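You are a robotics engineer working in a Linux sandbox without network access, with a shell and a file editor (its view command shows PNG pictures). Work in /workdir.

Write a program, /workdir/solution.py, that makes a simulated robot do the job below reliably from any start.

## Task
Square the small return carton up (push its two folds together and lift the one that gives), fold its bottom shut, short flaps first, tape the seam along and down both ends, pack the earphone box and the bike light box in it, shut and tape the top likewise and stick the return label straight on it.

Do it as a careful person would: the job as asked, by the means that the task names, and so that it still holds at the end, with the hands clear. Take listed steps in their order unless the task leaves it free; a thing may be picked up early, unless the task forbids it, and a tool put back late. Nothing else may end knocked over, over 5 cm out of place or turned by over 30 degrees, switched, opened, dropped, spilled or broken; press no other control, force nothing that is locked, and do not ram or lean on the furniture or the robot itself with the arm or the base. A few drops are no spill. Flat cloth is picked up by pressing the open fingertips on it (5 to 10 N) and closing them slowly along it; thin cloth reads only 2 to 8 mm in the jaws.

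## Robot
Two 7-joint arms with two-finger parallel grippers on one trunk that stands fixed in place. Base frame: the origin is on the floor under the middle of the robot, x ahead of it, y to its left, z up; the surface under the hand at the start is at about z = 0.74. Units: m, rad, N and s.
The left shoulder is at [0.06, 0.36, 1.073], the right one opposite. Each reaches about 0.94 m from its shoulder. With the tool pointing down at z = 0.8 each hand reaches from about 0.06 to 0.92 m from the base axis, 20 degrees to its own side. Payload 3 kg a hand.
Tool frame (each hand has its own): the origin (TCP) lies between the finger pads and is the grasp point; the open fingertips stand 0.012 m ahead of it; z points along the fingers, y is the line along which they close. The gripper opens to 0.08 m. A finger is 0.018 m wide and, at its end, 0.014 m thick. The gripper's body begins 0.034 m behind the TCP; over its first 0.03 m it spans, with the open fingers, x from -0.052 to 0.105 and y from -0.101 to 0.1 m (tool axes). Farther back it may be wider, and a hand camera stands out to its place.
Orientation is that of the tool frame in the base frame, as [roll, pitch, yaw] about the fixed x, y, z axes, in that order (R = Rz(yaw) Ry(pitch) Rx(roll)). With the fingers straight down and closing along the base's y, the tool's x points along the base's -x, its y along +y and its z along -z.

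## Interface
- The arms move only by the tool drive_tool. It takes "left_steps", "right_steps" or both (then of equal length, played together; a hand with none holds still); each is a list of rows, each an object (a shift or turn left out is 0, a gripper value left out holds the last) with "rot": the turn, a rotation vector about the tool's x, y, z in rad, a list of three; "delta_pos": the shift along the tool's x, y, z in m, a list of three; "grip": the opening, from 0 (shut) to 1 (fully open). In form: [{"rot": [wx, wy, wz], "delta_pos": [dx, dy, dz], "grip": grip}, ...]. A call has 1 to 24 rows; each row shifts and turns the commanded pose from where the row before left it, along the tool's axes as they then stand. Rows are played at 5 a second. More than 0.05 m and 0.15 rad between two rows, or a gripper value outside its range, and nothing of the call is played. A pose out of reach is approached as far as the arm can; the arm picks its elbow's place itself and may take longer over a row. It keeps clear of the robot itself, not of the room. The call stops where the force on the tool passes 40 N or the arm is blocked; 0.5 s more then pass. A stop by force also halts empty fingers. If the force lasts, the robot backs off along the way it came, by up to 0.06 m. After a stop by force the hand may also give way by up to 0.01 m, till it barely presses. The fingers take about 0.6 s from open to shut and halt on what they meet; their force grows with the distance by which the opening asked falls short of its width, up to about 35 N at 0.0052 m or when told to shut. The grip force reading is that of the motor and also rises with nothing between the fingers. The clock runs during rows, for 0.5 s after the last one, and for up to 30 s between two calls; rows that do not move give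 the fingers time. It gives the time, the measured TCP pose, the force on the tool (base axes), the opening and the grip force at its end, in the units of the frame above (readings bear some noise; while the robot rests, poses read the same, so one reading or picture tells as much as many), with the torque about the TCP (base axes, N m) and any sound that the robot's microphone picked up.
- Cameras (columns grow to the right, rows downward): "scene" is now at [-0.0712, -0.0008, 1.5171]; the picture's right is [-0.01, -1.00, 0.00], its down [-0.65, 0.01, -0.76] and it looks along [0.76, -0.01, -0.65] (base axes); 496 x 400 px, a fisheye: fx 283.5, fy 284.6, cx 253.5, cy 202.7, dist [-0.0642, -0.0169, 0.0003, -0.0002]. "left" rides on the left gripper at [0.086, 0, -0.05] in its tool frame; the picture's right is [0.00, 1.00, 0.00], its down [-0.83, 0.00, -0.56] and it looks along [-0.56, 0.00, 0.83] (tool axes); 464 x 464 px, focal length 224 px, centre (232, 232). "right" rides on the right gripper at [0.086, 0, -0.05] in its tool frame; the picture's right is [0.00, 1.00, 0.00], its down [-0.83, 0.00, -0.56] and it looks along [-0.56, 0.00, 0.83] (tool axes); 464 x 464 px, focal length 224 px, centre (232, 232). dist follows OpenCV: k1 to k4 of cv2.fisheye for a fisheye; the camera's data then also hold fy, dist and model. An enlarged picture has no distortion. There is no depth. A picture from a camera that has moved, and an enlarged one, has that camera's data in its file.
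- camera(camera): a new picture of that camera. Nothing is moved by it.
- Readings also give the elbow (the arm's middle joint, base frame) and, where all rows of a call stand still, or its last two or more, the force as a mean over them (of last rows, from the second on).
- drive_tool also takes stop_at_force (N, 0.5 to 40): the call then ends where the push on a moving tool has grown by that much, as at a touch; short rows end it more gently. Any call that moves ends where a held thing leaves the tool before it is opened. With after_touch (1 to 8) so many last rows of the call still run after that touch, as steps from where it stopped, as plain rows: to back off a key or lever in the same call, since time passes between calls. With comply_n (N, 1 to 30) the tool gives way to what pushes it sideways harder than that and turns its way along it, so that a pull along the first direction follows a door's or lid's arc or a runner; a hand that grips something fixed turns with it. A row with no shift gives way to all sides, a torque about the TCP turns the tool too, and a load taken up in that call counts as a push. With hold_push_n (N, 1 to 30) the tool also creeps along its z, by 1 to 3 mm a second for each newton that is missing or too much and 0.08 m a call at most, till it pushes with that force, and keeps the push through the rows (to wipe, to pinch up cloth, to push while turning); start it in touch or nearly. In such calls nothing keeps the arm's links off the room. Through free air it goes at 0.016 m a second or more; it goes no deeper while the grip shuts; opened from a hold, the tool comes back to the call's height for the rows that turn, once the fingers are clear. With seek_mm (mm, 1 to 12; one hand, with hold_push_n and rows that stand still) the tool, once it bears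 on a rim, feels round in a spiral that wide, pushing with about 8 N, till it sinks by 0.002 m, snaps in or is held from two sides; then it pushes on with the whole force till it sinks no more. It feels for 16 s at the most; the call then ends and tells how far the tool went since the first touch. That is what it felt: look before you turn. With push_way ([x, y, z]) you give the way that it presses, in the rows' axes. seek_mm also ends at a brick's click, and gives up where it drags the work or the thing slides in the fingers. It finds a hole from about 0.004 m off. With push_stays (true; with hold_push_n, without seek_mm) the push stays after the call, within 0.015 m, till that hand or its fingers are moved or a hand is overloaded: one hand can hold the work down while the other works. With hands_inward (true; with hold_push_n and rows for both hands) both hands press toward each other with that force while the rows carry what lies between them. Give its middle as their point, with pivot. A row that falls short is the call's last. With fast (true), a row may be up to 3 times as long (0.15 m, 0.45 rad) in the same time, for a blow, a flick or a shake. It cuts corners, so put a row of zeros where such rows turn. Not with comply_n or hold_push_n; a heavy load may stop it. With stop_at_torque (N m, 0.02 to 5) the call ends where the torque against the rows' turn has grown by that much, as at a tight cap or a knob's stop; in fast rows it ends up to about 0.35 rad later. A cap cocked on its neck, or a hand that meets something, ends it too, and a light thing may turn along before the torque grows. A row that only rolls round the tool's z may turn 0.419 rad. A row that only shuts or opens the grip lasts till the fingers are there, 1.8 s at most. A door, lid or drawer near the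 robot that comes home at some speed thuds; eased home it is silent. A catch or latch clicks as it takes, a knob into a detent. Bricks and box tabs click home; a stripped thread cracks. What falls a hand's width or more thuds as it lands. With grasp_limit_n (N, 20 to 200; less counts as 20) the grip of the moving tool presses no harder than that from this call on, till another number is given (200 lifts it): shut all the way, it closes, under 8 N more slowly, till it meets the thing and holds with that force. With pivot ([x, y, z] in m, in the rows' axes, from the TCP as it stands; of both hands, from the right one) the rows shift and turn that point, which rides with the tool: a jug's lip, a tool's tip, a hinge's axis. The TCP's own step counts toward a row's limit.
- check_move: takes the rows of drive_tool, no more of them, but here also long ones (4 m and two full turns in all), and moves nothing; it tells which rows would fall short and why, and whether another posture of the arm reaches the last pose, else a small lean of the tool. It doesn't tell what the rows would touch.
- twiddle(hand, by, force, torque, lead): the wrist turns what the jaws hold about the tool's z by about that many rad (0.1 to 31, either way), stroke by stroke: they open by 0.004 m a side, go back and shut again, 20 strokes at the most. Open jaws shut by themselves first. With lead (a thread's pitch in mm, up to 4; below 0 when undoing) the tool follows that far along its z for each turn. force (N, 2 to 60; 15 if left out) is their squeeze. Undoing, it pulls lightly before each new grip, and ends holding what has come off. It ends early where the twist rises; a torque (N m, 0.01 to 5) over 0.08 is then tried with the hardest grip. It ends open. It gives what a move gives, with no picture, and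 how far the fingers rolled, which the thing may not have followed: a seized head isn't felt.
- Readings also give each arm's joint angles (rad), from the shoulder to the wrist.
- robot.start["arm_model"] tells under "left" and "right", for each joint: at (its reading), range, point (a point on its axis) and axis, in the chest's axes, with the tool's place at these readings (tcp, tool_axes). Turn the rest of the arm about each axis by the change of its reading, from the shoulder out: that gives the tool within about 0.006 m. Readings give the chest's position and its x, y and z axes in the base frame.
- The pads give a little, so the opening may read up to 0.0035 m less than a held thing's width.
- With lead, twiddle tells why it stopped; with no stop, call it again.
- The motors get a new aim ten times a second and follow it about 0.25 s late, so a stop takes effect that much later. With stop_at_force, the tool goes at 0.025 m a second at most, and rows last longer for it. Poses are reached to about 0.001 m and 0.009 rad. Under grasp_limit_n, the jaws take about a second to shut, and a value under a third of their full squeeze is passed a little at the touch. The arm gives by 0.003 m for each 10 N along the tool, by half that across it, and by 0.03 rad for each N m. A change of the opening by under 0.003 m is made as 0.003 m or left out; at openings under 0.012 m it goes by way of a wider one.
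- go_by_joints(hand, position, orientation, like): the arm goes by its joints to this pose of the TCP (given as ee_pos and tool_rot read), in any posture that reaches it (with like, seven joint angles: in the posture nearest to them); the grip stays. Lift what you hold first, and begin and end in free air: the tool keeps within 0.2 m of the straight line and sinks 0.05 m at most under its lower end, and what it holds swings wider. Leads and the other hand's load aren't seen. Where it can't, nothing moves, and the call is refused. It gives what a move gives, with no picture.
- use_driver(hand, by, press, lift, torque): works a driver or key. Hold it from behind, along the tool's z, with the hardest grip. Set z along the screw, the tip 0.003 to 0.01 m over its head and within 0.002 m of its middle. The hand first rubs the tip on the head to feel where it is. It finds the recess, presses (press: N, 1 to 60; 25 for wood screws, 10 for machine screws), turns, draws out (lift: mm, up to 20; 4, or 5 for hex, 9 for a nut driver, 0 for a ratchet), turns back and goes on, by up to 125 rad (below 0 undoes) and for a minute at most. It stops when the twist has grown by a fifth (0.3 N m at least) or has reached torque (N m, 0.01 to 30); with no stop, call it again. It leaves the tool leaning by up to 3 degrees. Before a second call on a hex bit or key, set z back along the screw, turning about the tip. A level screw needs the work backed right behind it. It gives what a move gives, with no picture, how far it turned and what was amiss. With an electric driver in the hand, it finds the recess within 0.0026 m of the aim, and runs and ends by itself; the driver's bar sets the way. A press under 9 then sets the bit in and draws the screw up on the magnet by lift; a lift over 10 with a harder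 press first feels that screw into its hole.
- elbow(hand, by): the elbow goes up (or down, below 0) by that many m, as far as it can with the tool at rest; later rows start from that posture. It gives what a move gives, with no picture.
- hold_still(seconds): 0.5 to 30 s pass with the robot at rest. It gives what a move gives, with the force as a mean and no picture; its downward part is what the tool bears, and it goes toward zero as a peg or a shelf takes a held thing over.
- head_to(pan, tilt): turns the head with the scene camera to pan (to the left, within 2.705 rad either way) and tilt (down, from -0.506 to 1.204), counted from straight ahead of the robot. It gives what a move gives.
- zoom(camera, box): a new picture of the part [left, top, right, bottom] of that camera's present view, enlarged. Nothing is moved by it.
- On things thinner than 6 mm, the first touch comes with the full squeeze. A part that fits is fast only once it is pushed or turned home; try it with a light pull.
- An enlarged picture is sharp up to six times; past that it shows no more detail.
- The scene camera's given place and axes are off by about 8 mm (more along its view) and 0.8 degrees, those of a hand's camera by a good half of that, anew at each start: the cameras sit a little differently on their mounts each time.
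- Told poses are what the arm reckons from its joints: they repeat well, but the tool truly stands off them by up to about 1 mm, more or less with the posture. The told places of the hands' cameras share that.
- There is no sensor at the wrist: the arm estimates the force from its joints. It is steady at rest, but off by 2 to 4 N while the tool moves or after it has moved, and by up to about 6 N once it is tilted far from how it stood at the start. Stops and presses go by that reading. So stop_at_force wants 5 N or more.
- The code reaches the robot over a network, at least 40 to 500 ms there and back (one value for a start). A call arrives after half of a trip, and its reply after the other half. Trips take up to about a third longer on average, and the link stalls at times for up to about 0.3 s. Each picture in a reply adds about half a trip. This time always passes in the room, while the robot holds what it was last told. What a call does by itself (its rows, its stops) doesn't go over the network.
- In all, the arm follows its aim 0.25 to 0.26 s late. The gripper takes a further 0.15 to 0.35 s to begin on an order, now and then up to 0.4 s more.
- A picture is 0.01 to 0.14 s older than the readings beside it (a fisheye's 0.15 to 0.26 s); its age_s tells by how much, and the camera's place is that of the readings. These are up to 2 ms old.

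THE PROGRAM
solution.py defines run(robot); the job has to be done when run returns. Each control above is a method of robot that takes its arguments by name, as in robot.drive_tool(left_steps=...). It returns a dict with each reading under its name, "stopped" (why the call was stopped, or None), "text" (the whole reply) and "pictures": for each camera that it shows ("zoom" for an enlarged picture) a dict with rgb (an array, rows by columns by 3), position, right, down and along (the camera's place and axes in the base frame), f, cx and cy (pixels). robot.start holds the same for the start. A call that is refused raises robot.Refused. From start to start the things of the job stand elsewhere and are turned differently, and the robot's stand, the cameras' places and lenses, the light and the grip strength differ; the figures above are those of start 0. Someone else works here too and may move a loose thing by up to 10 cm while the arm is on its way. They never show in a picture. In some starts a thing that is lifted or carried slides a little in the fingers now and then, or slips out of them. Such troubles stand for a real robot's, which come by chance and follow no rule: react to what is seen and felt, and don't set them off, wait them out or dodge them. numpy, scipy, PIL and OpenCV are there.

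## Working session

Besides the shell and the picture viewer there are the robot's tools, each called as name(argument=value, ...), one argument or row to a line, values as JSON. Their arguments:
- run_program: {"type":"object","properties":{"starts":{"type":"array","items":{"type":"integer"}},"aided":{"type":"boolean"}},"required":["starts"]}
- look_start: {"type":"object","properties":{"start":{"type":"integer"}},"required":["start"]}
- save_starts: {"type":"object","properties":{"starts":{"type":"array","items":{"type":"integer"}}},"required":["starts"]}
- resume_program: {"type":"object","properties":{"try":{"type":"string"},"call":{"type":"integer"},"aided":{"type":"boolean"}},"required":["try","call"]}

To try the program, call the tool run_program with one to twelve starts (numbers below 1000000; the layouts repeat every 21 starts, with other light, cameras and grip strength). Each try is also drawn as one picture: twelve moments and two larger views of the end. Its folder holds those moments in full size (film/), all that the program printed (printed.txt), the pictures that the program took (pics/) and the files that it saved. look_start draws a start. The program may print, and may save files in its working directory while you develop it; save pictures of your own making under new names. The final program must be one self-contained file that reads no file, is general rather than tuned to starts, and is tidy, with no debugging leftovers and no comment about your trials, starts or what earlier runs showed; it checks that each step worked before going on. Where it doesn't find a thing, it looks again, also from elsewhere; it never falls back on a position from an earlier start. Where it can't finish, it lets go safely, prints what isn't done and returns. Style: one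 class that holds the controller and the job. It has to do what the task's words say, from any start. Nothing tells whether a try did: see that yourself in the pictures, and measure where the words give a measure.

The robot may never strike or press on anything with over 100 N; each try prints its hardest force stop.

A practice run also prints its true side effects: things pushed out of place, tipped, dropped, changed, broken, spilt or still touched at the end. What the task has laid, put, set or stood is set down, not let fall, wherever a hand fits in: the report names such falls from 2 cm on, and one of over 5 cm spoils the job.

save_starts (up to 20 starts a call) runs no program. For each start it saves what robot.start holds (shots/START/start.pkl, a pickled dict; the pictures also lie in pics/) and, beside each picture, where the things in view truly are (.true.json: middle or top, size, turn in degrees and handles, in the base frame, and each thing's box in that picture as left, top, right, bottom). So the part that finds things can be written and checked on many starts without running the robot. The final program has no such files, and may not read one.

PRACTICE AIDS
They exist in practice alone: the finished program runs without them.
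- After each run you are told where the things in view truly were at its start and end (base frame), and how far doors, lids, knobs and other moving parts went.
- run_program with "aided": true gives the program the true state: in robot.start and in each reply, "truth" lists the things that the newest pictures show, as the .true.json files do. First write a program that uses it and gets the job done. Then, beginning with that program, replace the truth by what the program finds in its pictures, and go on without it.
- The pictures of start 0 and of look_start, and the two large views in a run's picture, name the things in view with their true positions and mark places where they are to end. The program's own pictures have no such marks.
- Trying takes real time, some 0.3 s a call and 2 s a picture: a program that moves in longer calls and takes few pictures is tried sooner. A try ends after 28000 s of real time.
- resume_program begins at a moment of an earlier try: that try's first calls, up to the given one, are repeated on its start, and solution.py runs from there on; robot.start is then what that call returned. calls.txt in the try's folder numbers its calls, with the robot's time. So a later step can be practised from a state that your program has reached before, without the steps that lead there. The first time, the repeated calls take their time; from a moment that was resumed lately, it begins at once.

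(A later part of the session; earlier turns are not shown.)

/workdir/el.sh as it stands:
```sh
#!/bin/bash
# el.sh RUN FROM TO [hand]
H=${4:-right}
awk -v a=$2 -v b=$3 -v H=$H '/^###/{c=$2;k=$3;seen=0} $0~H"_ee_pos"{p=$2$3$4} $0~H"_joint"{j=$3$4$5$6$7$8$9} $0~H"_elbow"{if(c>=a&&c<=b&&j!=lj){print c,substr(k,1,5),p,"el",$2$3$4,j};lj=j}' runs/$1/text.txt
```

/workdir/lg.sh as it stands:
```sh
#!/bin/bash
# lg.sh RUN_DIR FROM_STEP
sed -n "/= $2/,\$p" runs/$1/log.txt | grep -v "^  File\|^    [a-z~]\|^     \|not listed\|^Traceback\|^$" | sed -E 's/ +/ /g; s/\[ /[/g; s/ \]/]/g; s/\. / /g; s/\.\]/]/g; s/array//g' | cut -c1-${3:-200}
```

```bash
cd /workdir; echo == 18; ./lg.sh 060_start18 long1 210; echo == 13; ./lg.sh 060_start13 tape1 210
```

```text
== 18
===== long1 call 156 clock 231.0
carton [0.6418 -0.005 0] -15.7 moved [0.3 -4.7]
carton [0.6414 -0.005 0] -15.7 moved [-0.3 -0.1]
[251 #171] holding: l e[1.1 0.2 0.1] F[-0 -1 3] w79.9 r e[-0.2 0.1 -0.1] F[1 2 3] w3.2 | lb=89.7 lw=87.6 rb=89.8 | d[0 0.2] 0.0 in[0.645, -0.005, 0.906]
[255 #173] rolled: l e[1 0.3 0.3] F[-1 -2 3] w79.9 r e[-0 -0.2 0.6] F[3 0 4] w3.2
[265 #178] swept: l e[1.8 -0.7 4.2] F[-1 1 11] w79.9 r e[0.4 -0.2 -0.2] F[4 0 4] w3.2
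[270 #181] straddled: l e[3.1 -1.2 9.3] F[-1 -2 19] w79.0 r e[0.1 -0.3 0.1] F[5 1 3] w12.2 | bb=85.1 fb=86.4 lb=89.6 lw=87.4 rb=89.6 | d[0.2 0.5] -1.1 in[0.645, -0.005, 0.906]
elbow -0.386 [([0.4 , 0.51, 0.2 , 1.62, -0.11, 1.02, 0.35]), ([0.22, -0.23, -0.08, 2.38, -0.02, 0.99, 0.15])]
===== tape1 call 187 clock 280.3
carton [0.641 -0.0032 0] -16.3 moved [-0.9 1.5]
carton [0.6408 -0.0031 0] -16.3 moved [-0.2 0.1]
 !! 206 stopped in row 7 (right hand): the force on the tool passed its limit at 65 N (the readings are from after the stop); the commanded pose is now the measured one
~~~~^^^^^^
<run_path>.Trouble: stopped in row 7 (right hand): the force on the tool passed its limit at 65 N (the readings are from after the stop); the commanded pose is now the measured one
[306 #206] failed: l e[0.6 0.1 4.8] F[-4 0 12] w79.9 r e[0 0 0] F[1 -1 -0] w49.7 | bb=83 fb=82.4 lb=89.5 rb=89.5 | d[0 -0] -0.0 in[0.644, -0.004, 0.906]
== 13
===== tape1 call 185 clock 285.2
carton [0.633 0.0048 0] -18.6 moved [-8.4 1.1]
carton [0.6327 0.005 0] -18.6 moved [-0.3 0.1]
[313 #206] gun: l e[3.3 -0.2 6.3] F[-1 -2 12] w78.5 r e[-0.1 -0 -0.6] F[-1 0 0] w22.0 T[0.07 -0.09 -0.07] | bb=89.9 fb=89.7 lb=89.7 lw=88.2 rb=89.7 | d[0.2 -0.5] 0.0 in[0.635, 0.004, 0.906]
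[323 #212] raised: l e[3.3 -0.2 6.2] F[-2 -2 12] w78.8 r e[-0.6 -0.1 0] F[-2 2 -5] w22.0 T[0.14 0.11 0.28] | bb=90 fb=89.8 lb=89.7 lw=88.2 rb=89.7 | d[0.2 -0.5] 0.0 in[0.635, 0.004, 0.906]
[326 #215] over: l e[3.3 -0.2 6.2] F[-1 -2 12] w78.8 r e[-0.4 0.7 -0.4] F[-1 2 -5] w22.0 T[0.11 -0.04 0.05] | bb=90 fb=89.8 lb=89.7 lw=88.2 rb=89.7 | d[0.2 -0.5] 0.0 in[0.635, 0.004, 0.906]
[331 #218] press 0.0080 4.4: l e[3 -0.3 6.3] F[-3 -2 13] w78.8 r e[1.2 -0.6 0.4] F[4 2 -5] w22.0 T[-0.12 0.13 -0.85]
[333 #219] press 0.0097 4.6: l e[3 -0.3 6.3] F[-3 -2 13] w78.8 r e[1.2 -0.5 0.2] F[5 2 -4] w22.2 T[0.01 0.15 -0.9]
[334 #220] press 0.0110 4.8: l e[3 -0.3 6.3] F[-3 -2 13] w78.8 r e[1.9 -0.5 0.3] F[5 2 -5] w22.2 T[0.01 0.14 -0.94]
[336 #221] roll [0.124 -0.033 6] 0.0110 4.2 heard: rip: l e[2.7 -0.1 6.4] F[-4 -2 13] w78.8 r e[1.3 -0.4 0.1] F[4 1 -6] w22.2 T[-0.02 0.2 -0.82]
[339 #222] roll [0.124 -0.009 6] 0.0122 4.0 heard: rip: l e[2.4 -0.1 6.4] F[-4 -2 14] w78.8 r e[1.4 -1 0.3] F[4 1 -6] w22.2 T[-0.14 0.08 -0.79]
[344 #225] press 0.0010 6.1: l e[3.1 0.1 6.2] F[0 -2 13] w78.8 r e[-0.7 -0 3.6] F[1 3 1] w22.0 T[0.12 0.04 0.2]
[346 #226] press 0.0018 6.2: l e[3.1 0.1 6.2] F[0 -2 13] w78.8 r e[-0.7 0.1 4.4] F[1 3 2] w22.0 T[0.12 0.04 0.19]
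[347 #227] press 0.0025 7.8: l e[3.1 0.1 6.1] F[0 -2 13] w78.8 r e[-0.7 -0 5] F[1 3 3] w22.0 T[0.12 0.03 0.21]
[349 #228] roll [0.08 0.014 -4] 0.0025 8.3 heard: rip: l e[3.2 0.2 6.1] F[-1 -2 13] w78.8 r e[-0.4 0.4 5] F[0 1 4] w22.0 T[0.08 0.25 0.39]
[351 #229] roll [0.055 0.014 -8] 0.0024 10.2 heard: rip: l e[3.1 0.1 6.1] F[-2 -2 13] w78.8 r e[-0.3 0.4 4.6] F[-1 1 6] w22.0 T[-0.05 0.04 0.39]
[351 #229] far part: l e[3.1 0.1 6.1] F[-2 -2 13] w78.8 r e[-0.3 0.4 4.6] F[-1 1 6] w22.0 T[-0.05 0.04 0.39]
[358 #232] steadied: l e[2.2 -0.2 5.9] F[-3 1 16] w80.1 r e[-0.4 0.6 4.3] F[-0 3 4] w22.0 T[0.05 -0.03 0.53]
[359 #233] press 0.0018 8.3: l e[2.2 -0.2 5.9] F[-3 1 16] w80.1 r e[-0.4 0.6 3.8] F[-0 3 4] w22.0 T[0.06 -0.04 0.52]
[363 #234] roll [0.023 0.014 -3.707] 0.0018 8.8 heard: rip: l e[2.2 -0.2 5.8] F[-3 2 16] w80.1 r e[-0.3 0.3 4.1] F[0 2 4] w22.0 T[0.2 -0 0.22]
[366 #235] roll [-0.009 0.014 0.587] 0.0016 8.5 heard: rip, rip: l e[2.3 -0.1 5.8] F[-3 1 16] w80.1 r e[-0.4 0.2 3.9] F[-0 1 4] w22.0 T[0.1 0.2 0.13]
[369 #236] roll [-0.042 0.014 4.88] 0.0015 8.5 heard: rip, rip: l e[2.3 -0.1 5.8] F[-3 2 15] w80.1 r e[0.1 0.4 3.8] F[1 0 4] w22.0 T[0.04 0.31 -0.08]
[372 #237] roll [-0.074 0.014 6] 0.0014 9.5 heard: rip: l e[2.3 -0.1 5.8] F[-3 2 16] w80.1 r e[-0.9 -0.1 3.6] F[-0 1 5] w22.0 T[0.09 0.02 0.03]
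[375 #238] roll [-0.106 0.014 6] 0.0010 10.6 heard: rip: l e[2.3 -0.1 5.9] F[-3 1 15] w80.1 r e[-1 0.7 3.3] F[1 1 6] w22.0 T[0.19 0.04 0.04]
[375 #238] top: l e[2.3 -0.1 5.9] F[-3 1 15] w80.1 r e[-1 0.7 3.3] F[1 1 6] w22.0 T[0.19 0.04 0.04]
[395 #242] round: l e[2.5 -0.1 5.9] F[-2 2 16] w80.1 r e[-0.7 -0.3 -0.7] F[-0 1 -5] w22.0 T[-0.06 0.24 0.35]
[396 #243] press 0.0004 3.9: l e[2.6 -0 5.9] F[1 1 17] w80.1 r e[-3.3 0.2 -0.9] F[-4 1 -6] w22.0 T[-0.08 0.17 0.23]
[398 #244] press 0.0014 5.2: l e[2.9 0.3 6] F[1 2 17] w80.1 r e[-3.7 0.4 -0.5] F[-6 1 -7] w22.0 T[-0.08 0.08 0.26]
[399 #245] press 0.0019 5.4: l e[3 0.3 6] F[2 2 17] w80.1 r e[-3.8 0.3 -0.4] F[-6 1 -7] w22.0 T[-0.07 0.06 0.27]
[401 #246] press 0.0024 5.5: l e[3 0.4 6] F[2 2 17] w80.1 r e[-4 0.1 -0.3] F[-6 1 -7] w22.0 T[-0.07 0.04 0.28]
[403 #247] roll [-0.124 -0.033 104] 0.0024 7.5 heard: rip: l e[3.2 0.4 5.9] F[3 2 17] w80.1 r e[-3.9 0.6 -0.5] F[-8 2 -3] w22.0 T[0.06 0 0.04]
[405 #248] roll [-0.124 -0.056 104] 0.0021 5.4 heard: rip: l e[3.2 0.4 5.9] F[3 2 17] w80.1 r e[-3.7 0 -1.1] F[-6 0 -4] w22.0 T[-0.06 0.17 0.15]
[412 #250] away heard: snap: l e[3.3 0.5 5.8] F[2 2 17] w80.1 r e[-1.9 0.3 -0.7] F[-1 2 -6] w22.0 T[-0.04 0.08 0.14] | bb=90.2 fb=90.3 lb=90 lw=88.2 rb=90 | d[2.8 -0.6] 0.5
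 !! 257 stopped in row 12 (right hand): the force on the tool passed its limit at 40 N (the readings are from after the stop); the commanded pose is now the measured one
^^
<run_path>.Trouble: stopped in row 12 (right hand): the force on the tool passed its limit at 40 N (the readings are from after the stop); the commanded pose is now the measured one
[428 #257] failed: l e[0.1 0.3 -0.1] F[-1 -0 -0] w79.6 r e[0 0 0] F[1 -1 -4] w22.0 T[-0.09 0.38 -0.01] | bb=90.2 fb=90.3 lb=90 lw=88.2 rb=90 | d[2.1 -0] 1.1 in[0.637, 0.004, 0.906]
```

```bash
cd /workdir && echo == 9; ./lg.sh 060_start9 tape1 170 | grep -v "^elbow" | awk '/= turn/{p=1} /= long2/{p=0} !p' | cut -c1-170
```

```text
== 9
===== tape1 call 188 clock 291.3
carton [0.6422 0.0025 0] -17.5 moved [-2 -0.1]
carton [0.642 0.0026 0] -17.5 moved [-0.3 -0]
[320 #208] gun: l e[3.5 -1.1 6.5] F[-3 2 15] w78.7 r e[0.3 0.1 0.9] F[0 1 0] w22.0 T[0.41 -0.3 -0.09] | bb=90 fb=90 lb=89.7 lw=87.5 rb=89.7 | d[-0.1 -1.1] 0.0 in[0.645, 0
[328 #213] raised: l e[3.5 -1.1 6.5] F[-3 2 15] w78.7 r e[-0 -0.5 0] F[1 2 -6] w22.0 T[0.52 0.13 0.09] | bb=90 fb=90 lb=89.7 lw=87.5 rb=89.7 | d[-0.1 -1.2] 0.0 in[0.645, 
[332 #216] over: l e[3.5 -1.1 6.5] F[-3 1 15] w78.7 r e[-0.2 -0.1 1] F[1 1 -4] w22.0 T[0.51 -0.42 0.23] | bb=90 fb=90 lb=89.7 lw=87.5 rb=89.7 | d[-0.1 -1.2] 0.0 in[0.645,
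[337 #219] press 0.0080 4.2: l e[3.5 -1.1 6.5] F[-3 2 15] w78.7 r e[2.3 -1.1 1.4] F[8 1 -6] w22.0 T[0.75 -0.11 -0.55]
[338 #220] press 0.0099 4.4: l e[3.5 -1.1 6.5] F[-3 2 16] w78.7 r e[2.9 -1.1 1.6] F[9 0 -5] w22.0 T[0.74 -0.17 -0.6]
[340 #221] press 0.0115 4.9: l e[3.5 -1.1 6.5] F[-4 2 16] w78.7 r e[2.9 -1.5 1.7] F[8 0 -5] w22.1 T[0.7 -0.09 -0.69]
[342 #222] roll [0.124 -0.033 6] 0.0115 5.4 heard: rip: l e[3.4 -1.1 6.5] F[-4 2 16] w78.7 r e[2.4 -1.4 1.6] F[6 -0 -5] w22.1 T[0.72 -0.33 -0.79]
[344 #223] roll [0.124 -0.009 6] 0.0116 4.9 heard: rip: l e[3.4 -1.1 6.5] F[-4 2 16] w78.7 r e[2.9 -1.4 0.8] F[6 1 -7] w22.1 T[0.52 -0.07 -0.68]
[350 #226] press 0.0010 1.2: l e[3.4 -1.1 6.5] F[-3 2 15] w78.8 r e[0.1 0.2 1.3] F[1 1 -3] w22.0 T[0.69 -0.47 0.23]
[351 #227] press 0.0037 7.5: l e[3.4 -1.1 6.3] F[-3 2 15] w78.8 r e[-0.1 0.3 3.4] F[3 1 3] w22.0 T[0.84 -0.58 0.26]
[353 #228] roll [0.08 0.014 -4] 0.0037 7.4 heard: rip: l e[3.4 -1.2 6.3] F[-3 2 15] w78.8 r e[0.6 -0.4 3.3] F[3 0 3] w22.0 T[0.7 -0.25 0.43]
[355 #229] roll [0.055 0.014 -8] 0.0039 8.0 heard: rip: l e[3.4 -1.1 6.3] F[-3 2 15] w78.8 r e[0.9 -0 3.3] F[4 -0 4] w22.0 T[0.69 -0.36 0.51]
[355 #229] far part: l e[3.4 -1.1 6.3] F[-3 2 15] w78.8 r e[0.9 -0 3.3] F[4 -0 4] w22.0 T[0.69 -0.36 0.51]
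[362 #232] steadied: l e[2.8 -0.5 5.7] F[-6 1 16] w79.9 r e[0.5 0.2 3.1] F[2 -0 3] w22.0 T[0.62 -0.44 0.58]
[364 #233] press 0.0039 7.4: l e[2.8 -0.5 5.7] F[-5 0 16] w79.9 r e[0.5 0.2 3.1] F[2 -0 3] w22.0 T[0.63 -0.42 0.56]
[367 #234] roll [0.023 0.014 -3.707] 0.0039 8.6 heard: rip: l e[2.9 -0.4 5.7] F[-5 1 16] w79.9 r e[0.5 -0.1 3.2] F[3 2 4] w22.0 T[0.81 -0.3 0.63]
[370 #235] roll [-0.009 0.014 0.587] 0.0037 9.0 heard: rip, rip: l e[2.8 -0.3 5.7] F[-5 1 16] w79.9 r e[0.7 -0.1 3.1] F[4 0 5] w22.0 T[0.79 -0.21 0.28]
[373 #236] roll [-0.042 0.014 4.88] 0.0035 6.3 heard: rip, rip: l e[2.8 -0.3 5.7] F[-5 1 16] w79.9 r e[0.6 0.1 2.7] F[4 1 2] w22.0 T[0.77 -0.21 0.24]
[376 #237] roll [-0.074 0.014 6] 0.0039 9.7 heard: rip: l e[2.8 -0.3 5.7] F[-5 1 16] w79.9 r e[-0.2 0.2 3.5] F[4 0 6] w22.0 T[0.9 -0.42 0.24]
[379 #238] roll [-0.106 0.014 6] 0.0035 8.2 heard: rip: l e[2.8 -0.3 5.7] F[-5 1 16] w79.9 r e[0.5 -0.4 3] F[5 0 4] w22.0 T[0.89 -0.22 0.17]
[379 #238] top: l e[2.8 -0.3 5.7] F[-5 1 16] w79.9 r e[0.5 -0.4 3] F[5 0 4] w22.0 T[0.89 -0.22 0.17]
[399 #242] round: l e[3 -0.2 5.8] F[-5 1 16] w79.9 r e[-0.4 0.3 -0.7] F[1 2 -3] w22.0 T[0.41 0.65 0.46]
[401 #243] press 0.0034 7.2: l e[3.5 -0 5.6] F[-0 -1 14] w79.9 r e[-2.2 0.3 -0.3] F[-6 1 -4] w22.0 T[0.36 0.37 0.35]
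[403 #244] roll [-0.124 -0.033 104] 0.0034 4.2 heard: rip: l e[3.6 -0 5.6] F[-0 -1 14] w79.9 r e[-2 0.7 -0.7] F[-3 0 -4] w22.0 T[0.24 0.56 0.31]
[405 #245] roll [-0.124 -0.056 104] 0.0040 6.0 heard: rip: l e[3.7 0 5.6] F[0 -1 14] w79.9 r e[-2.3 0.1 -0.8] F[-5 1 -3] w22.0 T[0.33 0.61 0.25]
[412 #247] away heard: snap: l e[3.7 0.2 5.6] F[1 -1 13] w79.9 r e[-0.2 -0 -0.5] F[1 2 -5] w22.0 T[0.54 -0.19 0.29] | bb=90.2 fb=90.3 ft=2.6 lb=90 lw=87.4 rb=90 | d[2.9 -
[429 #254] gun back: l e[0.7 -0.6 -2.2] F[-1 2 2] w79.7 r e[1 0.7 0.8] F[1 1 -3] w22.0 T[0.04 0.38 -0.06] | bb=90.2 fb=90.3 lb=90 lw=87.4 rb=90 | d[1.3 -0.8] 1.3 in[0.647
===== long2 call 404 clock 649.8
carton [0.6375 -0.0008 0] -19.9 moved [-0.7 -1.1]
carton [0.6384 -0.0014 0] -19.9 moved [1 -0.2]
[672 #419] holding: l e[1.5 0.8 0.2] F[1 2 2] w79.4 r e[-0.1 -0.4 0.1] F[-2 1 -0] w3.2 | bb=90.1 bt=-27.9 ft=-28.3 lb=89.8 lt=87.9 lw=87.5 rb=89.8 rt=87.5 | d[-6 -0.6] 0.
[676 #421] rolled: l e[1.3 0.8 0] F[2 2 4] w79.6 r e[0 -0.8 -0] F[-1 1 1] w3.2
[688 #426] swept: l e[1.9 -0.8 4] F[-2 3 9] w79.7 r e[-0.3 -0.8 -0.4] F[-2 -1 -1] w3.2
[694 #429] straddled: l e[3.4 -1.9 8.8] F[-0 -0 18] w78.5 r e[-0.3 -0.4 0] F[1 1 0] w12.1 | bb=90 bt=82.3 ft=83.5 lb=89.7 lt=89.5 lw=87.7 rb=89.7 rt=89.5 | d[-6.7 -0.8] -
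===== tape2 call 435 clock 704.5
carton [0.6317 0.0006 0] -20.4 moved [-6.9 -0.4]
carton [0.632 0.0004 0] -20.4 moved [0.3 -0.1]
[733 #456] gun: l e[0.9 -0.6 5.7] F[-2 2 12] w78.7 r e[0.3 -1 0.7] F[-0 1 -0] w22.0 T[0.29 0.13 0] | bb=90 bt=88.6 ft=88.7 lt=89.7 lw=87.7 rb=89.7 rt=89.7 | d[-0 0] 0.0
[741 #461] raised: l e[1 -0.6 5.7] F[-1 2 12] w78.8 r e[0.1 -0 -0.1] F[0 1 -5] w21.8 T[0.55 0.17 0.1] | bb=90 bt=88.7 ft=88.8 lt=89.7 lw=87.7 rb=89.7 rt=89.7 | d[-0 0] 0.
[745 #464] over: l e[1 -0.6 5.6] F[-2 2 12] w78.8 r e[-0.6 0.4 0.4] F[1 0 -4] w21.8 T[0.51 -0.38 0.25] | bb=90 bt=88.8 ft=88.9 lt=89.7 lw=87.7 rb=89.7 rt=89.7 | d[-0 0] 0
[750 #467] press 0.0080 3.6: l e[1 -0.6 5.6] F[-2 2 12] w78.8 r e[2.5 -0.8 0.1] F[6 2 -3] w21.8 T[0.76 -0.33 -0.37]
[751 #468] press 0.0107 5.0: l e[1 -0.6 5.6] F[-2 2 12] w78.8 r e[2.2 -1.2 0.5] F[7 2 -4] w21.8 T[0.95 -0.07 -0.63]
[753 #469] roll [0.124 -0.033 6] 0.0107 4.8 : l e[1 -0.6 5.6] F[-2 2 12] w78.8 r e[2 -0.9 1] F[6 2 -6] w21.8 T[0.84 -0.09 -0.6]
[759 #472] roll [0.124 -0.033 6] 0.0127 5.4 : l e[0.9 -0.6 5.6] F[-2 2 12] w78.8 r e[1.9 -0.8 1.3] F[5 1 -6] w22.0 T[0.6 -0.18 -0.71]
[764 #474] press 0.0010 3.7: l e[0.9 -0.6 5.2] F[-2 2 11] w78.8 r e[2.9 -1 2.9] F[6 2 -1] w22.3 T[0.47 -0.32 -0.85]
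[765 #475] press 0.0027 2.3: l e[0.9 -0.6 5.2] F[-2 2 11] w78.8 r e[3.1 -1.1 2.1] F[6 2 -2] w22.5 T[0.62 -0.39 -0.93]
[766 #476] press 0.0050 2.2: l e[0.9 -0.6 5.2] F[-2 2 11] w78.8 r e[2.9 -1.3 1.9] F[7 2 -2] w22.5 T[0.83 -0.4 -0.83]
[768 #477] press 0.0073 2.1: l e[0.9 -0.6 5.2] F[-2 2 11] w78.8 r e[3 -1.1 1.9] F[7 2 -2] w22.7 T[0.82 -0.44 -0.85]
[769 #478] press 0.0097 1.5: l e[0.9 -0.6 5.2] F[-2 2 11] w78.8 r e[3 -1.5 1.1] F[6 1 -3] w22.7 T[0.69 -0.5 -0.79]
[771 #479] press 0.0123 1.9: l e[0.9 -0.6 5.2] F[-2 2 11] w78.8 r e[2.5 -1.2 0.8] F[6 0 -2] w22.7 T[0.74 -0.65 -0.74]
[772 #480] press 0.0147 2.1: l e[0.9 -0.6 5.2] F[-2 2 11] w78.8 r e[2.5 -1.3 1.5] F[5 1 -2] w22.7 T[0.75 -0.68 -0.8]
[774 #481] press 0.0171 2.0: l e[0.9 -0.6 5.2] F[-2 2 11] w78.8 r e[2.7 -1.2 1] F[5 1 -2] w22.7 T[0.61 -0.64 -0.75]
[775 #482] roll [0.08 0.014 -4] 0.0195 0.8 : l e[0.9 -0.6 5.3] F[-2 2 11] w78.8 r e[4 -2.1 1.4] F[8 2 -3] w24.7 T[0.87 -0.34 -0.97]
[780 #485] roll [0.08 0.014 -4] 0.0215 -0.2 : l e[0.9 -0.6 5.3] F[-2 2 12] w78.8 r e[3.3 -0.8 0.9] F[8 1 -4] w24.7 T[0.74 -0.25 -1]
[785 #488] roll [0.08 0.014 -4] 0.0235 0.0 : l e[0.9 -0.6 5.3] F[-2 2 12] w78.8 r e[3.2 -1.1 1.1] F[7 1 -4] w24.8 T[0.79 -0.46 -1.04]
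[790 #491] roll [0.08 0.014 -4] 0.0255 -0.1 heard: rip: l e[0.9 -0.6 5.3] F[-2 2 12] w78.8 r e[3.4 -0.8 1] F[8 2 -4] w24.7 T[0.73 -0.33 -0.96]
[792 #492] roll [0.055 0.014 -8] 0.0275 0.5 heard: rip: l e[0.9 -0.6 5.3] F[-2 2 12] w78.8 r e[2.9 -0.6 1.3] F[10 1 -4] w27.5 T[0.86 -0.67 -1.25]
[792 #492] far part: l e[0.9 -0.6 5.3] F[-2 2 12] w78.8 r e[2.9 -0.6 1.3] F[10 1 -4] w27.5 T[0.86 -0.67 -1.25]
[799 #495] steadied: l e[0.2 -0.6 4.4] F[-2 1 17] w79.9 r e[0.2 -0.3 0.3] F[1 1 -5] w21.8 T[0.5 -0.33 0.22]
[800 #496] press 0.0293 0.2: l e[0.2 -0.6 4.4] F[-2 1 17] w79.9 r e[0 -0.4 0.7] F[1 0 -4] w21.8 T[0.47 -0.45 0.21]
[802 #497] press 0.0324 1.0: l e[0.2 -0.6 4.4] F[-2 1 17] w79.9 r e[0.3 -0.4 0.2] F[0 0 -3] w21.8 T[0.52 -0.62 0.13]
[803 #498] press 0.0352 1.4: l e[0.2 -0.6 4.3] F[-2 1 17] w79.9 r e[-0.1 -0.7 0.5] F[1 1 -3] w21.8 T[0.64 -0.63 0.07]
[805 #499] press 0.0379 0.5: l e[0.2 -0.6 4.3] F[-2 1 17] w79.9 r e[0.4 -0.2 0] F[2 1 -4] w21.8 T[0.57 -0.62 0.12]
[806 #500] press 0.0408 1.0: l e[0.2 -0.6 4.3] F[-2 1 17] w79.9 r e[0.1 -0.6 0.3] F[2 1 -3] w21.8 T[0.63 -0.59 0.24]
[808 #501] press 0.0436 1.0: l e[0.3 -0.6 4.3] F[-2 1 17] w79.9 r e[0.7 -0 0.8] F[1 0 -3] w21.8 T[0.63 -0.62 0.21]
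[809 #502] press 0.0464 0.9: l e[0.3 -0.6 4.3] F[-2 1 17] w79.9 r e[0.5 -0.3 0.8] F[0 1 -3] w21.8 T[0.52 -0.55 0.11]
[810 #503] press 0.0493 1.0: l e[0.3 -0.6 4.3] F[-2 1 17] w79.9 r e[0 -0.4 0.4] F[1 2 -3] w21.8 T[0.49 -0.68 0.11]
[814 #504] roll [0.023 0.014 -3.707] 0.0521 -0.0 : l e[0.3 -0.6 4.3] F[-2 1 17] w79.9 r e[2.5 -0.8 1.1] F[6 0 -4] w21.8 T[0.62 -0.61 -0.5]
[821 #507] roll [0.023 0.014 -3.707] 0.0541 -0.8 : l e[0.2 -0.5 4.3] F[-2 1 17] w79.9 r e[2.4 -1.3 0.6] F[5 1 -5] w21.8 T[0.52 -0.6 -0.62]
[829 #510] roll [0.023 0.014 -3.707] 0.0561 0.1 : l e[0.2 -0.5 4.3] F[-2 1 17] w79.9 r e[3 -1.5 0.2] F[5 1 -4] w21.8 T[0.62 -0.61 -0.43]
[836 #513] roll [0.023 0.014 -3.707] 0.0581 -0.9 : l e[0.2 -0.5 4.3] F[-2 1 17] w79.9 r e[3 -0.7 -0.2] F[4 0 -5] w21.8 T[0.53 -0.54 -0.41]
[844 #516] roll [0.023 0.014 -3.707] 0.0601 0.3 : l e[0.3 -0.5 4.3] F[-2 1 17] w79.9 r e[3 -1.1 0.1] F[7 1 -4] w21.8 T[1 -0.65 -0.46]
[844 #516] top: l e[0.3 -0.5 4.3] F[-2 1 17] w79.9 r e[3 -1.1 0.1] F[7 1 -4] w21.8 T[1 -0.65 -0.46]
<run_path>.Trouble: the tape does not take on the seam
[844 #516] failed: l e[0.3 -0.5 4.3] F[-2 1 17] w79.9 r e[3 -1.1 0.1] F[7 1 -4] w21.8 T[1 -0.65 -0.46] | bb=90 bt=52.2 ft=90.3 lt=90 lw=87.8 rb=89.7 rt=90 | d[-82.5 57.9]
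```

```bash
cd /workdir && for s in 0 2 16; do echo == $s; ./lg.sh 060_start$s label 230; done; echo == 6; ./lg.sh 060_start6 tape2 150 | tail -5; ./el.sh 060_start6 640 660; echo == 4;  ./lg.sh 060_start4 tape2 150 | tail -6; for s in 0 2 4 6 9 13 16 18; do echo $s $(grep -m1 -A30 "gun" runs/060_start$s/text.txt >/dev/null; grep "right_finger_force" runs/060_start$s/text.txt | awk '{if($2>m)m=$2}END{print m}') $(grep "^elbow" runs/060_start$s/log.txt | awk '{printf "%s ",$2}'); done
```

```text
== 0
===== label call 508 clock 983.5
carton [0.6406 -0.002 0] -23.5 moved [1.2 0]
carton [0.641 -0.002 0] -23.5 moved [0.3 0.1]
[1008 #526] before label: l e[-0.1 0.2 0] F[0 -0 -1] w80.0 r e[0.2 -0.3 0.4] F[-1 1 0] w60.1 | ft=90.3 lt=90 | d[-2 0.9] 0.0 L[0.702, -0.516, 0.815] -107.0 0 [0.814, 0.816]
[1014 #529] under label: l e[0 0.2 0.1] F[0 -0 -1] w80.0 r e[0.2 -0 -0.3] F[-3 2 1] w60.1 | ft=90.3 lt=90 | d[-2 0.9] 0.0 L[0.702, -0.516, 0.815] -107.0 0 [0.814, 0.816]
[1017 #531] label half: l e[0 0.2 0.1] F[0 -0 -1] w80.0 r e[0.3 -0 0.5] F[-1 2 0] w60.1 | ft=90.3 lt=90 | d[-2 0.9] 0.0 L[0.703, -0.517, 0.823] -107.0 0 [0.815, 0.831]
[1020 #533] label raised: l e[0 0.2 0.1] F[0 -0 -1] w80.0 r e[-0.2 0.2 -0.1] F[-2 1 1] w60.1 | ft=90.3 lt=90 | d[-2 0.9] 0.0 L[0.708, -0.518, 0.829] -107.0 0 [0.815, 0.843]
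[1025 #535] label pinched: l e[0 0.2 0.1] F[0 -0 -1] w80.0 r e[0.5 0.4 0.5] F[1 1 4] w0.4 | ft=90.3 lt=90 | d[-2 0.9] 0.0 L[0.708, -0.518, 0.83] -107.0 0 [0.815, 0.844]
[1030 #538] label peeled: l e[0 0.2 0] F[-0 -0 -0] w80.0 r e[0 -0.2 -0.5] F[-2 1 1] w0.4 | ft=90.3 lt=90 | d[-2 0.9] 0.0 L[0.635, -0.496, 0.951] -107.0 65 [0.906, 0.996]
[1034 #541] label over: l e[-0.1 0.2 0.2] F[0 -1 -1] w80.0 r e[-0.5 0 -0.2] F[-1 1 -0] w0.4 | bt=90.1 ft=90.3 lb=89.7 lt=90 lw=87.8 rt=90 | d[-0 0] 0.0 L[0.679, 0.022, 0.951] -113.0 65 [0.906, 0.996]
[1044 #547] label laid: l e[0.1 0 0.1] F[0 -1 -1] w80.0 r e[-0.6 -0.2 -0.2] F[-1 1 2] w0.4 | bb=90 bt=90.1 ft=90.3 lb=89.7 lt=89.9 lw=87.8 | d[-0.1 0.2] 0.0 L[0.66, 0.031, 0.856] -113.0 6 [0.839, 0.872]
 !! 549 left hand out of reach, approached as far as the arm can: row 10 (row 10: the arm is stretched; short by 0.027 m and 0.087 rad)
n.py", line 973, in run
<run_path>.Trouble: the left hand cannot reach its aim
[1050 #549] failed: l e[0 0 0] F[1 2 1] w80.0 r e[-0.6 -0.1 -0.3] F[-1 2 1] w0.4 | bb=90 bt=90.1 ft=90.2 lb=89.7 lt=89.9 lw=87.8 | d[-0 -0] 0.0
== 2
===== label call 524 clock 939.9
carton [0.6408 -0.0011 0] -19.9 moved [1.3 0.3]
carton [0.6408 -0.0011 0] -19.9 moved [-0 0]
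[962 #542] before label: l e[-0.2 -0.1 -0.2] F[-0 1 -0] w79.8 r e[0.3 0.3 0.3] F[-1 0 -1] w60.0 | bt=90 ft=90.2 lt=89.8 rt=89.9 | d[0.5 -0.2] 0.0 L[0.729, -0.461, 0.815] -100.0 0 [0.814, 0.816]
[967 #545] under label: l e[-0.1 0.1 -0.2] F[-0 0 0] w79.8 r e[0.4 0.2 -0.3] F[-0 1 -2] w60.0 | bt=90 ft=90.2 lt=89.8 rt=89.9 | d[0.5 -0.2] 0.0 L[0.729, -0.461, 0.815] -100.0 0 [0.814, 0.816]
[970 #547] label half: l e[-0.2 0.2 -0.2] F[0 0 0] w79.8 r e[0.5 -0.2 -0.3] F[-2 0 0] w60.0 | bt=90 ft=90.2 lt=89.8 rt=89.9 | d[0.5 -0.2] 0.0 L[0.73, -0.461, 0.823] -100.0 0 [0.815, 0.83]
[973 #549] label raised: l e[-0.2 0.2 -0.2] F[0 -0 0] w79.8 r e[0.5 0.4 -0.1] F[-2 -1 -0] w60.0 | bt=90 ft=90.2 lt=89.8 rt=89.9 | d[0.5 -0.2] 0.0 L[0.736, -0.462, 0.829] -100.0 0 [0.815, 0.843]
[978 #551] label pinched: l e[-0 0.1 -0.3] F[0 -0 0] w79.8 r e[2.2 0.4 0.8] F[5 1 -1] w0.3 | bt=90 ft=90.2 lt=89.8 rt=89.9 | d[0.5 -0.2] 0.0 L[0.737, -0.462, 0.83] -100.0 0 [0.815, 0.844]
[982 #554] label peeled: l e[0.1 0.1 -0.3] F[1 -0 -1] w79.8 r e[1 -0 -0.3] F[-1 -0 -1] w0.3 | bt=90 ft=90.2 lt=89.8 | d[0 -0] 0.0 L[0.661, -0.449, 0.95] -100.0 65 [0.906, 0.995]
[986 #557] label over: l e[-0.3 0.3 -0.2] F[-1 -1 1] w79.8 r e[0 0.1 -0.2] F[-0 -1 -1] w0.3 | bt=90 ft=90.2 lt=89.8 lw=87.8 rt=89.9 | d[0.5 -0.2] 0.0 L[0.678, 0.026, 0.95] -110.0 65 [0.905, 0.995]
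[996 #563] label laid: l e[-0.1 0.1 -0.2] F[-1 -1 0] w79.8 r e[-0.2 -0.1 -0.1] F[-2 1 1] w0.3 | bt=90 ft=90.1 lt=89.8 lw=87.8 | d[-0 -0.3] -0.5 L[0.658, 0.033, 0.856] -110.0 5 [0.84, 0.872]
 !! 565 left hand out of reach, approached as far as the arm can: row 10 (row 10: the arm is stretched; short by 0.007 m and 0.017 rad)
n.py", line 973, in run
<run_path>.Trouble: the left hand cannot reach its aim
[1000 #565] failed: l e[0 0 0] F[-2 1 -1] w79.8 r e[-0 0 0] F[-1 0 0] w0.3 | bt=90 ft=90.1 lt=89.8 lw=87.8 | d[0.6 0.2] 0.0
== 16
===== label call 591 clock 1166.4
carton [0.6421 0.0009 0] -25.5 moved [1.6 -0.7]
carton [0.6423 0.0007 0] -25.5 moved [0.2 -0.1]
carton [0.6423 0.0007 0] -25.5 moved [-0 0]
carton [0.6423 0.0007 0] -25.5 moved [-0 0]
[1210 #617] pushed round: l e[0.2 0.6 0.5] F[-0 1 -1] w0.0 r e[-0.2 -0.3 0.6] F[1 2 -1] w0.0 | bt=90 ft=90 lt=89.7 lw=87.8 rb=89.7 rt=89.7 | d[-22.2 24.2] -3.1
carton [0.6403 0.0017 0] -118.6 moved [-0 -2.2]
carton [0.6406 0.0016 0] -118.6 moved [-0.1 0.3]
[1243 #635] pushed round: l e[1.3 0.4 2.3] F[-0 1 0] w0.0 r e[-0.2 -0.2 0.2] F[-0 1 1] w0.0 | bt=90 fb=90 ft=90 lb=89.7 lt=89.7 lw=87.8 rt=89.7
carton [0.6406 0.0033 0] -29.4 moved [-0.8 1.5]
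carton [0.6412 0.003 0] -29.4 moved [0.7 0]
[1273 #654] before label: l e[-0.9 1.1 0.1] F[-0 0 -0] w79.6 r e[-0.2 -0.1 0.2] F[3 2 1] w60.0 | ft=90 lt=89.7 lw=87.8 | d[-2.4 0.7] 0.0 L[0.627, -0.506, 0.815] -86.0 0 [0.814, 0.816]
[1279 #657] under label: l e[-0.8 1 0.2] F[1 -2 0] w79.6 r e[0.3 0.2 0.2] F[1 1 2] w60.0 | ft=90 lt=89.7 lw=87.8 | d[-2.4 0.7] 0.0 L[0.627, -0.506, 0.815] -86.0 0 [0.814, 0.816]
[1282 #659] label half: l e[-0.8 1 0.1] F[1 -2 0] w79.6 r e[0.3 0.3 0.2] F[1 0 1] w60.0 | ft=90 lt=89.7 lw=87.8 | d[-2.4 0.7] 0.0 L[0.629, -0.506, 0.823] -86.0 0 [0.815, 0.83]
[1285 #661] label raised: l e[-0.9 1.1 0.1] F[1 -1 0] w79.6 r e[0.2 0.7 0.1] F[3 2 0] w60.0 | ft=90 lt=89.7 lw=87.8 | d[-2.4 0.7] 0.0 L[0.634, -0.505, 0.829] -86.0 0 [0.815, 0.843]
[1290 #663] label pinched: l e[-0.9 1.1 0.1] F[1 -1 0] w79.6 r e[0.8 0.7 1.4] F[3 4 3] w0.5 | ft=90 lt=89.7 lw=87.8 | d[-2.4 0.7] 0.0 L[0.633, -0.506, 0.83] -86.0 0 [0.815, 0.844]
[1295 #666] label peeled: l e[-0.8 1 0.1] F[1 -1 -1] w79.6 r e[-0.1 0.4 -0.4] F[2 0 0] w0.5 | ft=90 lt=89.7 lw=87.8 | d[-2.4 0.7] 0.0 L[0.558, -0.511, 0.95] -86.0 65 [0.905, 0.995]
[1301 #669] label over: l e[-0.9 1 0.2] F[1 -2 0] w79.6 r e[0.1 0.5 0.1] F[4 -1 1] w0.5 | bt=90 ft=90 lt=89.7 lw=87.8 rt=89.7 | d[0 -0] 0.0 L[0.682, 0.023, 0.951] -119.0 65 [0.905, 0.996]
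[1311 #675] label laid: l e[-0.8 1 0.2] F[1 -1 0] w79.6 r e[-0.2 0.3 0.1] F[1 2 2] w0.5 | bt=90 ft=90 lt=89.7 lw=87.8 | d[-0.4 0.1] 0.0 L[0.663, 0.033, 0.856] -120.0 4 [0.84, 0.872]
 !! 677 left hand out of reach, approached as far as the arm can: row 10 (row 10: the arm is stretched; short by 0.018 m and 0.052 rad)
n.py", line 973, in run
<run_path>.Trouble: the left hand cannot reach its aim
[1316 #677] failed: l e[0 0 0] F[1 -1 -1] w79.6 r e[-0.2 0.5 -0.1] F[1 2 2] w0.5 | bt=90 ft=90 lt=89.7 lw=87.8 | d[-0.4 0.1] 0.0
== 6
[1087 #654] away heard: snap: l e[1.1 1.1 5] F[4 0 6] w80.2 r e[-0.8 -0.5 0.4] F[1 1 -2] w22.0 T[0.11 0.27 -0.2] | bt=90 ft=90.1 lb=89.7 lt=89.8 lw=87
 !! 658 stopped in row 5 (right hand): the arm was blocked (forearm on something outside); the commanded pose is now the measured one
 "solution.py", line 652, in tape_seam
<run_path>.Trouble: stopped in row 5 (right hand): the arm was blocked (forearm on something outside); the commanded pose is now the measured one
[1095 #658] failed: l e[1.1 -1.1 -0.6] F[1 1 0] w80.2 r e[0 0 0] F[1 1 -2] w22.0 T[0.08 0.04 -0.24] | bt=90 ft=90.1 lb=89.7 lt=89.7 lw=87.8 rt=89.7 | 
642 drive [0.6316,-0.0017,1.0474] el [0.219,-0.3149,1.3549] [0.126,0.281,0.305,2.14,2.297,0.979,0.426]
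643 drive [0.6317,-0.0018,1.0474] el [0.219,-0.3149,1.3549] [0.126,0.283,0.305,2.14,2.297,0.979,0.428]
644 drive [0.5818,0.024,1.0487] el [0.192,-0.31,1.368] [0.168,0.197,0.344,2.251,2.405,0.974,0.293]
645 drive [0.5431,0.0435,1.0487] el [0.172,-0.3061,1.3749] [0.202,0.141,0.38,2.325,2.503,0.97,0.239]
646 drive [0.4599,0.0871,1.0405] el [0.138,-0.297,1.3838] [0.307,0.061,0.452,2.443,2.728,0.96,-0.305]
647 drive [0.3876,0.1241,0.9876] el [0.2599,-0.3601,1.3312] [-0.408,0.543,1.278,2.487,2.855,0.976,-1.361]
648 drive [0.3428,0.1478,0.9031] el [0.3131,-0.3149,1.274] [-0.096,0.749,0.998,2.473,2.838,1.185,-1.972]
649 drive [0.3345,0.1519,0.8186] el [0.3332,-0.2619,1.2232] [0.155,0.895,0.731,2.384,2.77,1.346,-2.314]
650 drive [0.3397,0.1483,0.8192] el [0.333,-0.264,1.225] [0.147,0.887,0.726,2.384,2.756,1.337,-2.302]
651 drive [0.3398,0.1488,0.7949] el [0.3401,-0.256,1.2041] [0.182,0.951,0.677,2.344,2.723,1.365,-2.313]
652 drive [0.3403,0.1492,0.7716] el [0.348,-0.2512,1.1819] [0.199,1.021,0.646,2.302,2.688,1.379,-2.327]
653 drive [0.3685,0.1341,0.9284] el [0.331,-0.3721,1.2541] [-0.325,0.859,1.154,2.464,2.768,1.047,-1.527]
654 drive [0.4223,0.1061,1.0722] el [0.2481,-0.4259,1.3319] [-0.763,0.625,1.621,2.414,2.854,0.695,-0.731]
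656 drive [0.4221,0.1065,1.0723] el [0.248,-0.426,1.3311] [-0.761,0.627,1.621,2.414,2.855,0.695,-0.733]
657 drive [0.5648,0.0322,1.1008] el [0.2961,-0.496,1.253] [-0.831,0.965,1.58,2.115,2.491,0.311,-0.367]
658 drive [0.5594,-0.0422,1.1007] el [0.2691,-0.561,1.223] [-1.052,1.108,1.689,2.227,2.351,0.194,-0.335]
== 4
carton [0.6154 0.0807 0] -21.2 moved [-0.6 0.4]
[1052 #672] gun: l e[0.8 1.3 4.9] F[-4 1 8] w80.1 r e[1.7 -2.2 2.4] F[4 -6 4] w22.1 T[-0.67 0.04 -0.11] | bt=90.2 fb=90 ft=90 lb=89.7 lt=89.9 lw=88.2 
 !! 675 stopped in row 10 (right hand): the held thing left the tool; the commanded pose is now the measured one
~~~~~~~~~~~^^
<run_path>.Trouble: stopped in row 10 (right hand): the held thing left the tool; the commanded pose is now the measured one
[1055 #675] failed: l e[0.4 0.1 0.2] F[-2 -1 2] w80.1 r e[0 0 0] F[3 -2 -2] w0.0 | bt=90.2 fb=90 ft=90 lb=89.7 lt=89.9 lw=88.2 | d[-12.8 16.3] -4.9
0 35.7 -0.383 -0.383 -0.397 -0.4099 -0.3871 -0.386 -0.4331 -0.383 -0.383 -0.3811 -0.3798 -0.3799 -0.452
2 39.7 -0.377 -0.377 -0.385 -0.4099 -0.3892 -0.389 -0.405 -0.384 -0.382 -0.382 -0.381 -0.381 -0.4091
4 21.7 -0.3851 -0.3851 -0.3929 -0.4078 -0.3839 -0.3762 -0.4081 -0.383 -0.3808 -0.3801 -0.388 -0.3891
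6 24.7 -0.369 -0.3681 -0.377 -0.4108 -0.3868 -0.3868 -0.4051 -0.3821 -0.3821 -0.3812 -0.38 -0.38
9 36.5 -0.3821 -0.3821 -0.389 -0.411 -0.3869 -0.386 -0.4329 -0.3811 -0.3811 -0.3811 -0.379 -0.379
13 31.9 -0.383 -0.383 -0.388 -0.4121 -0.3891 -0.3879
16 28.7 -0.3839 -0.3831 -0.3939 -0.4119 -0.389 -0.389 -0.44 -0.3831 -0.3831 -0.3811 -0.382 -0.3819 -0.6178
18 41.3 -0.3799 -0.3811 -0.393 -0.4098 -0.385 -0.386
```

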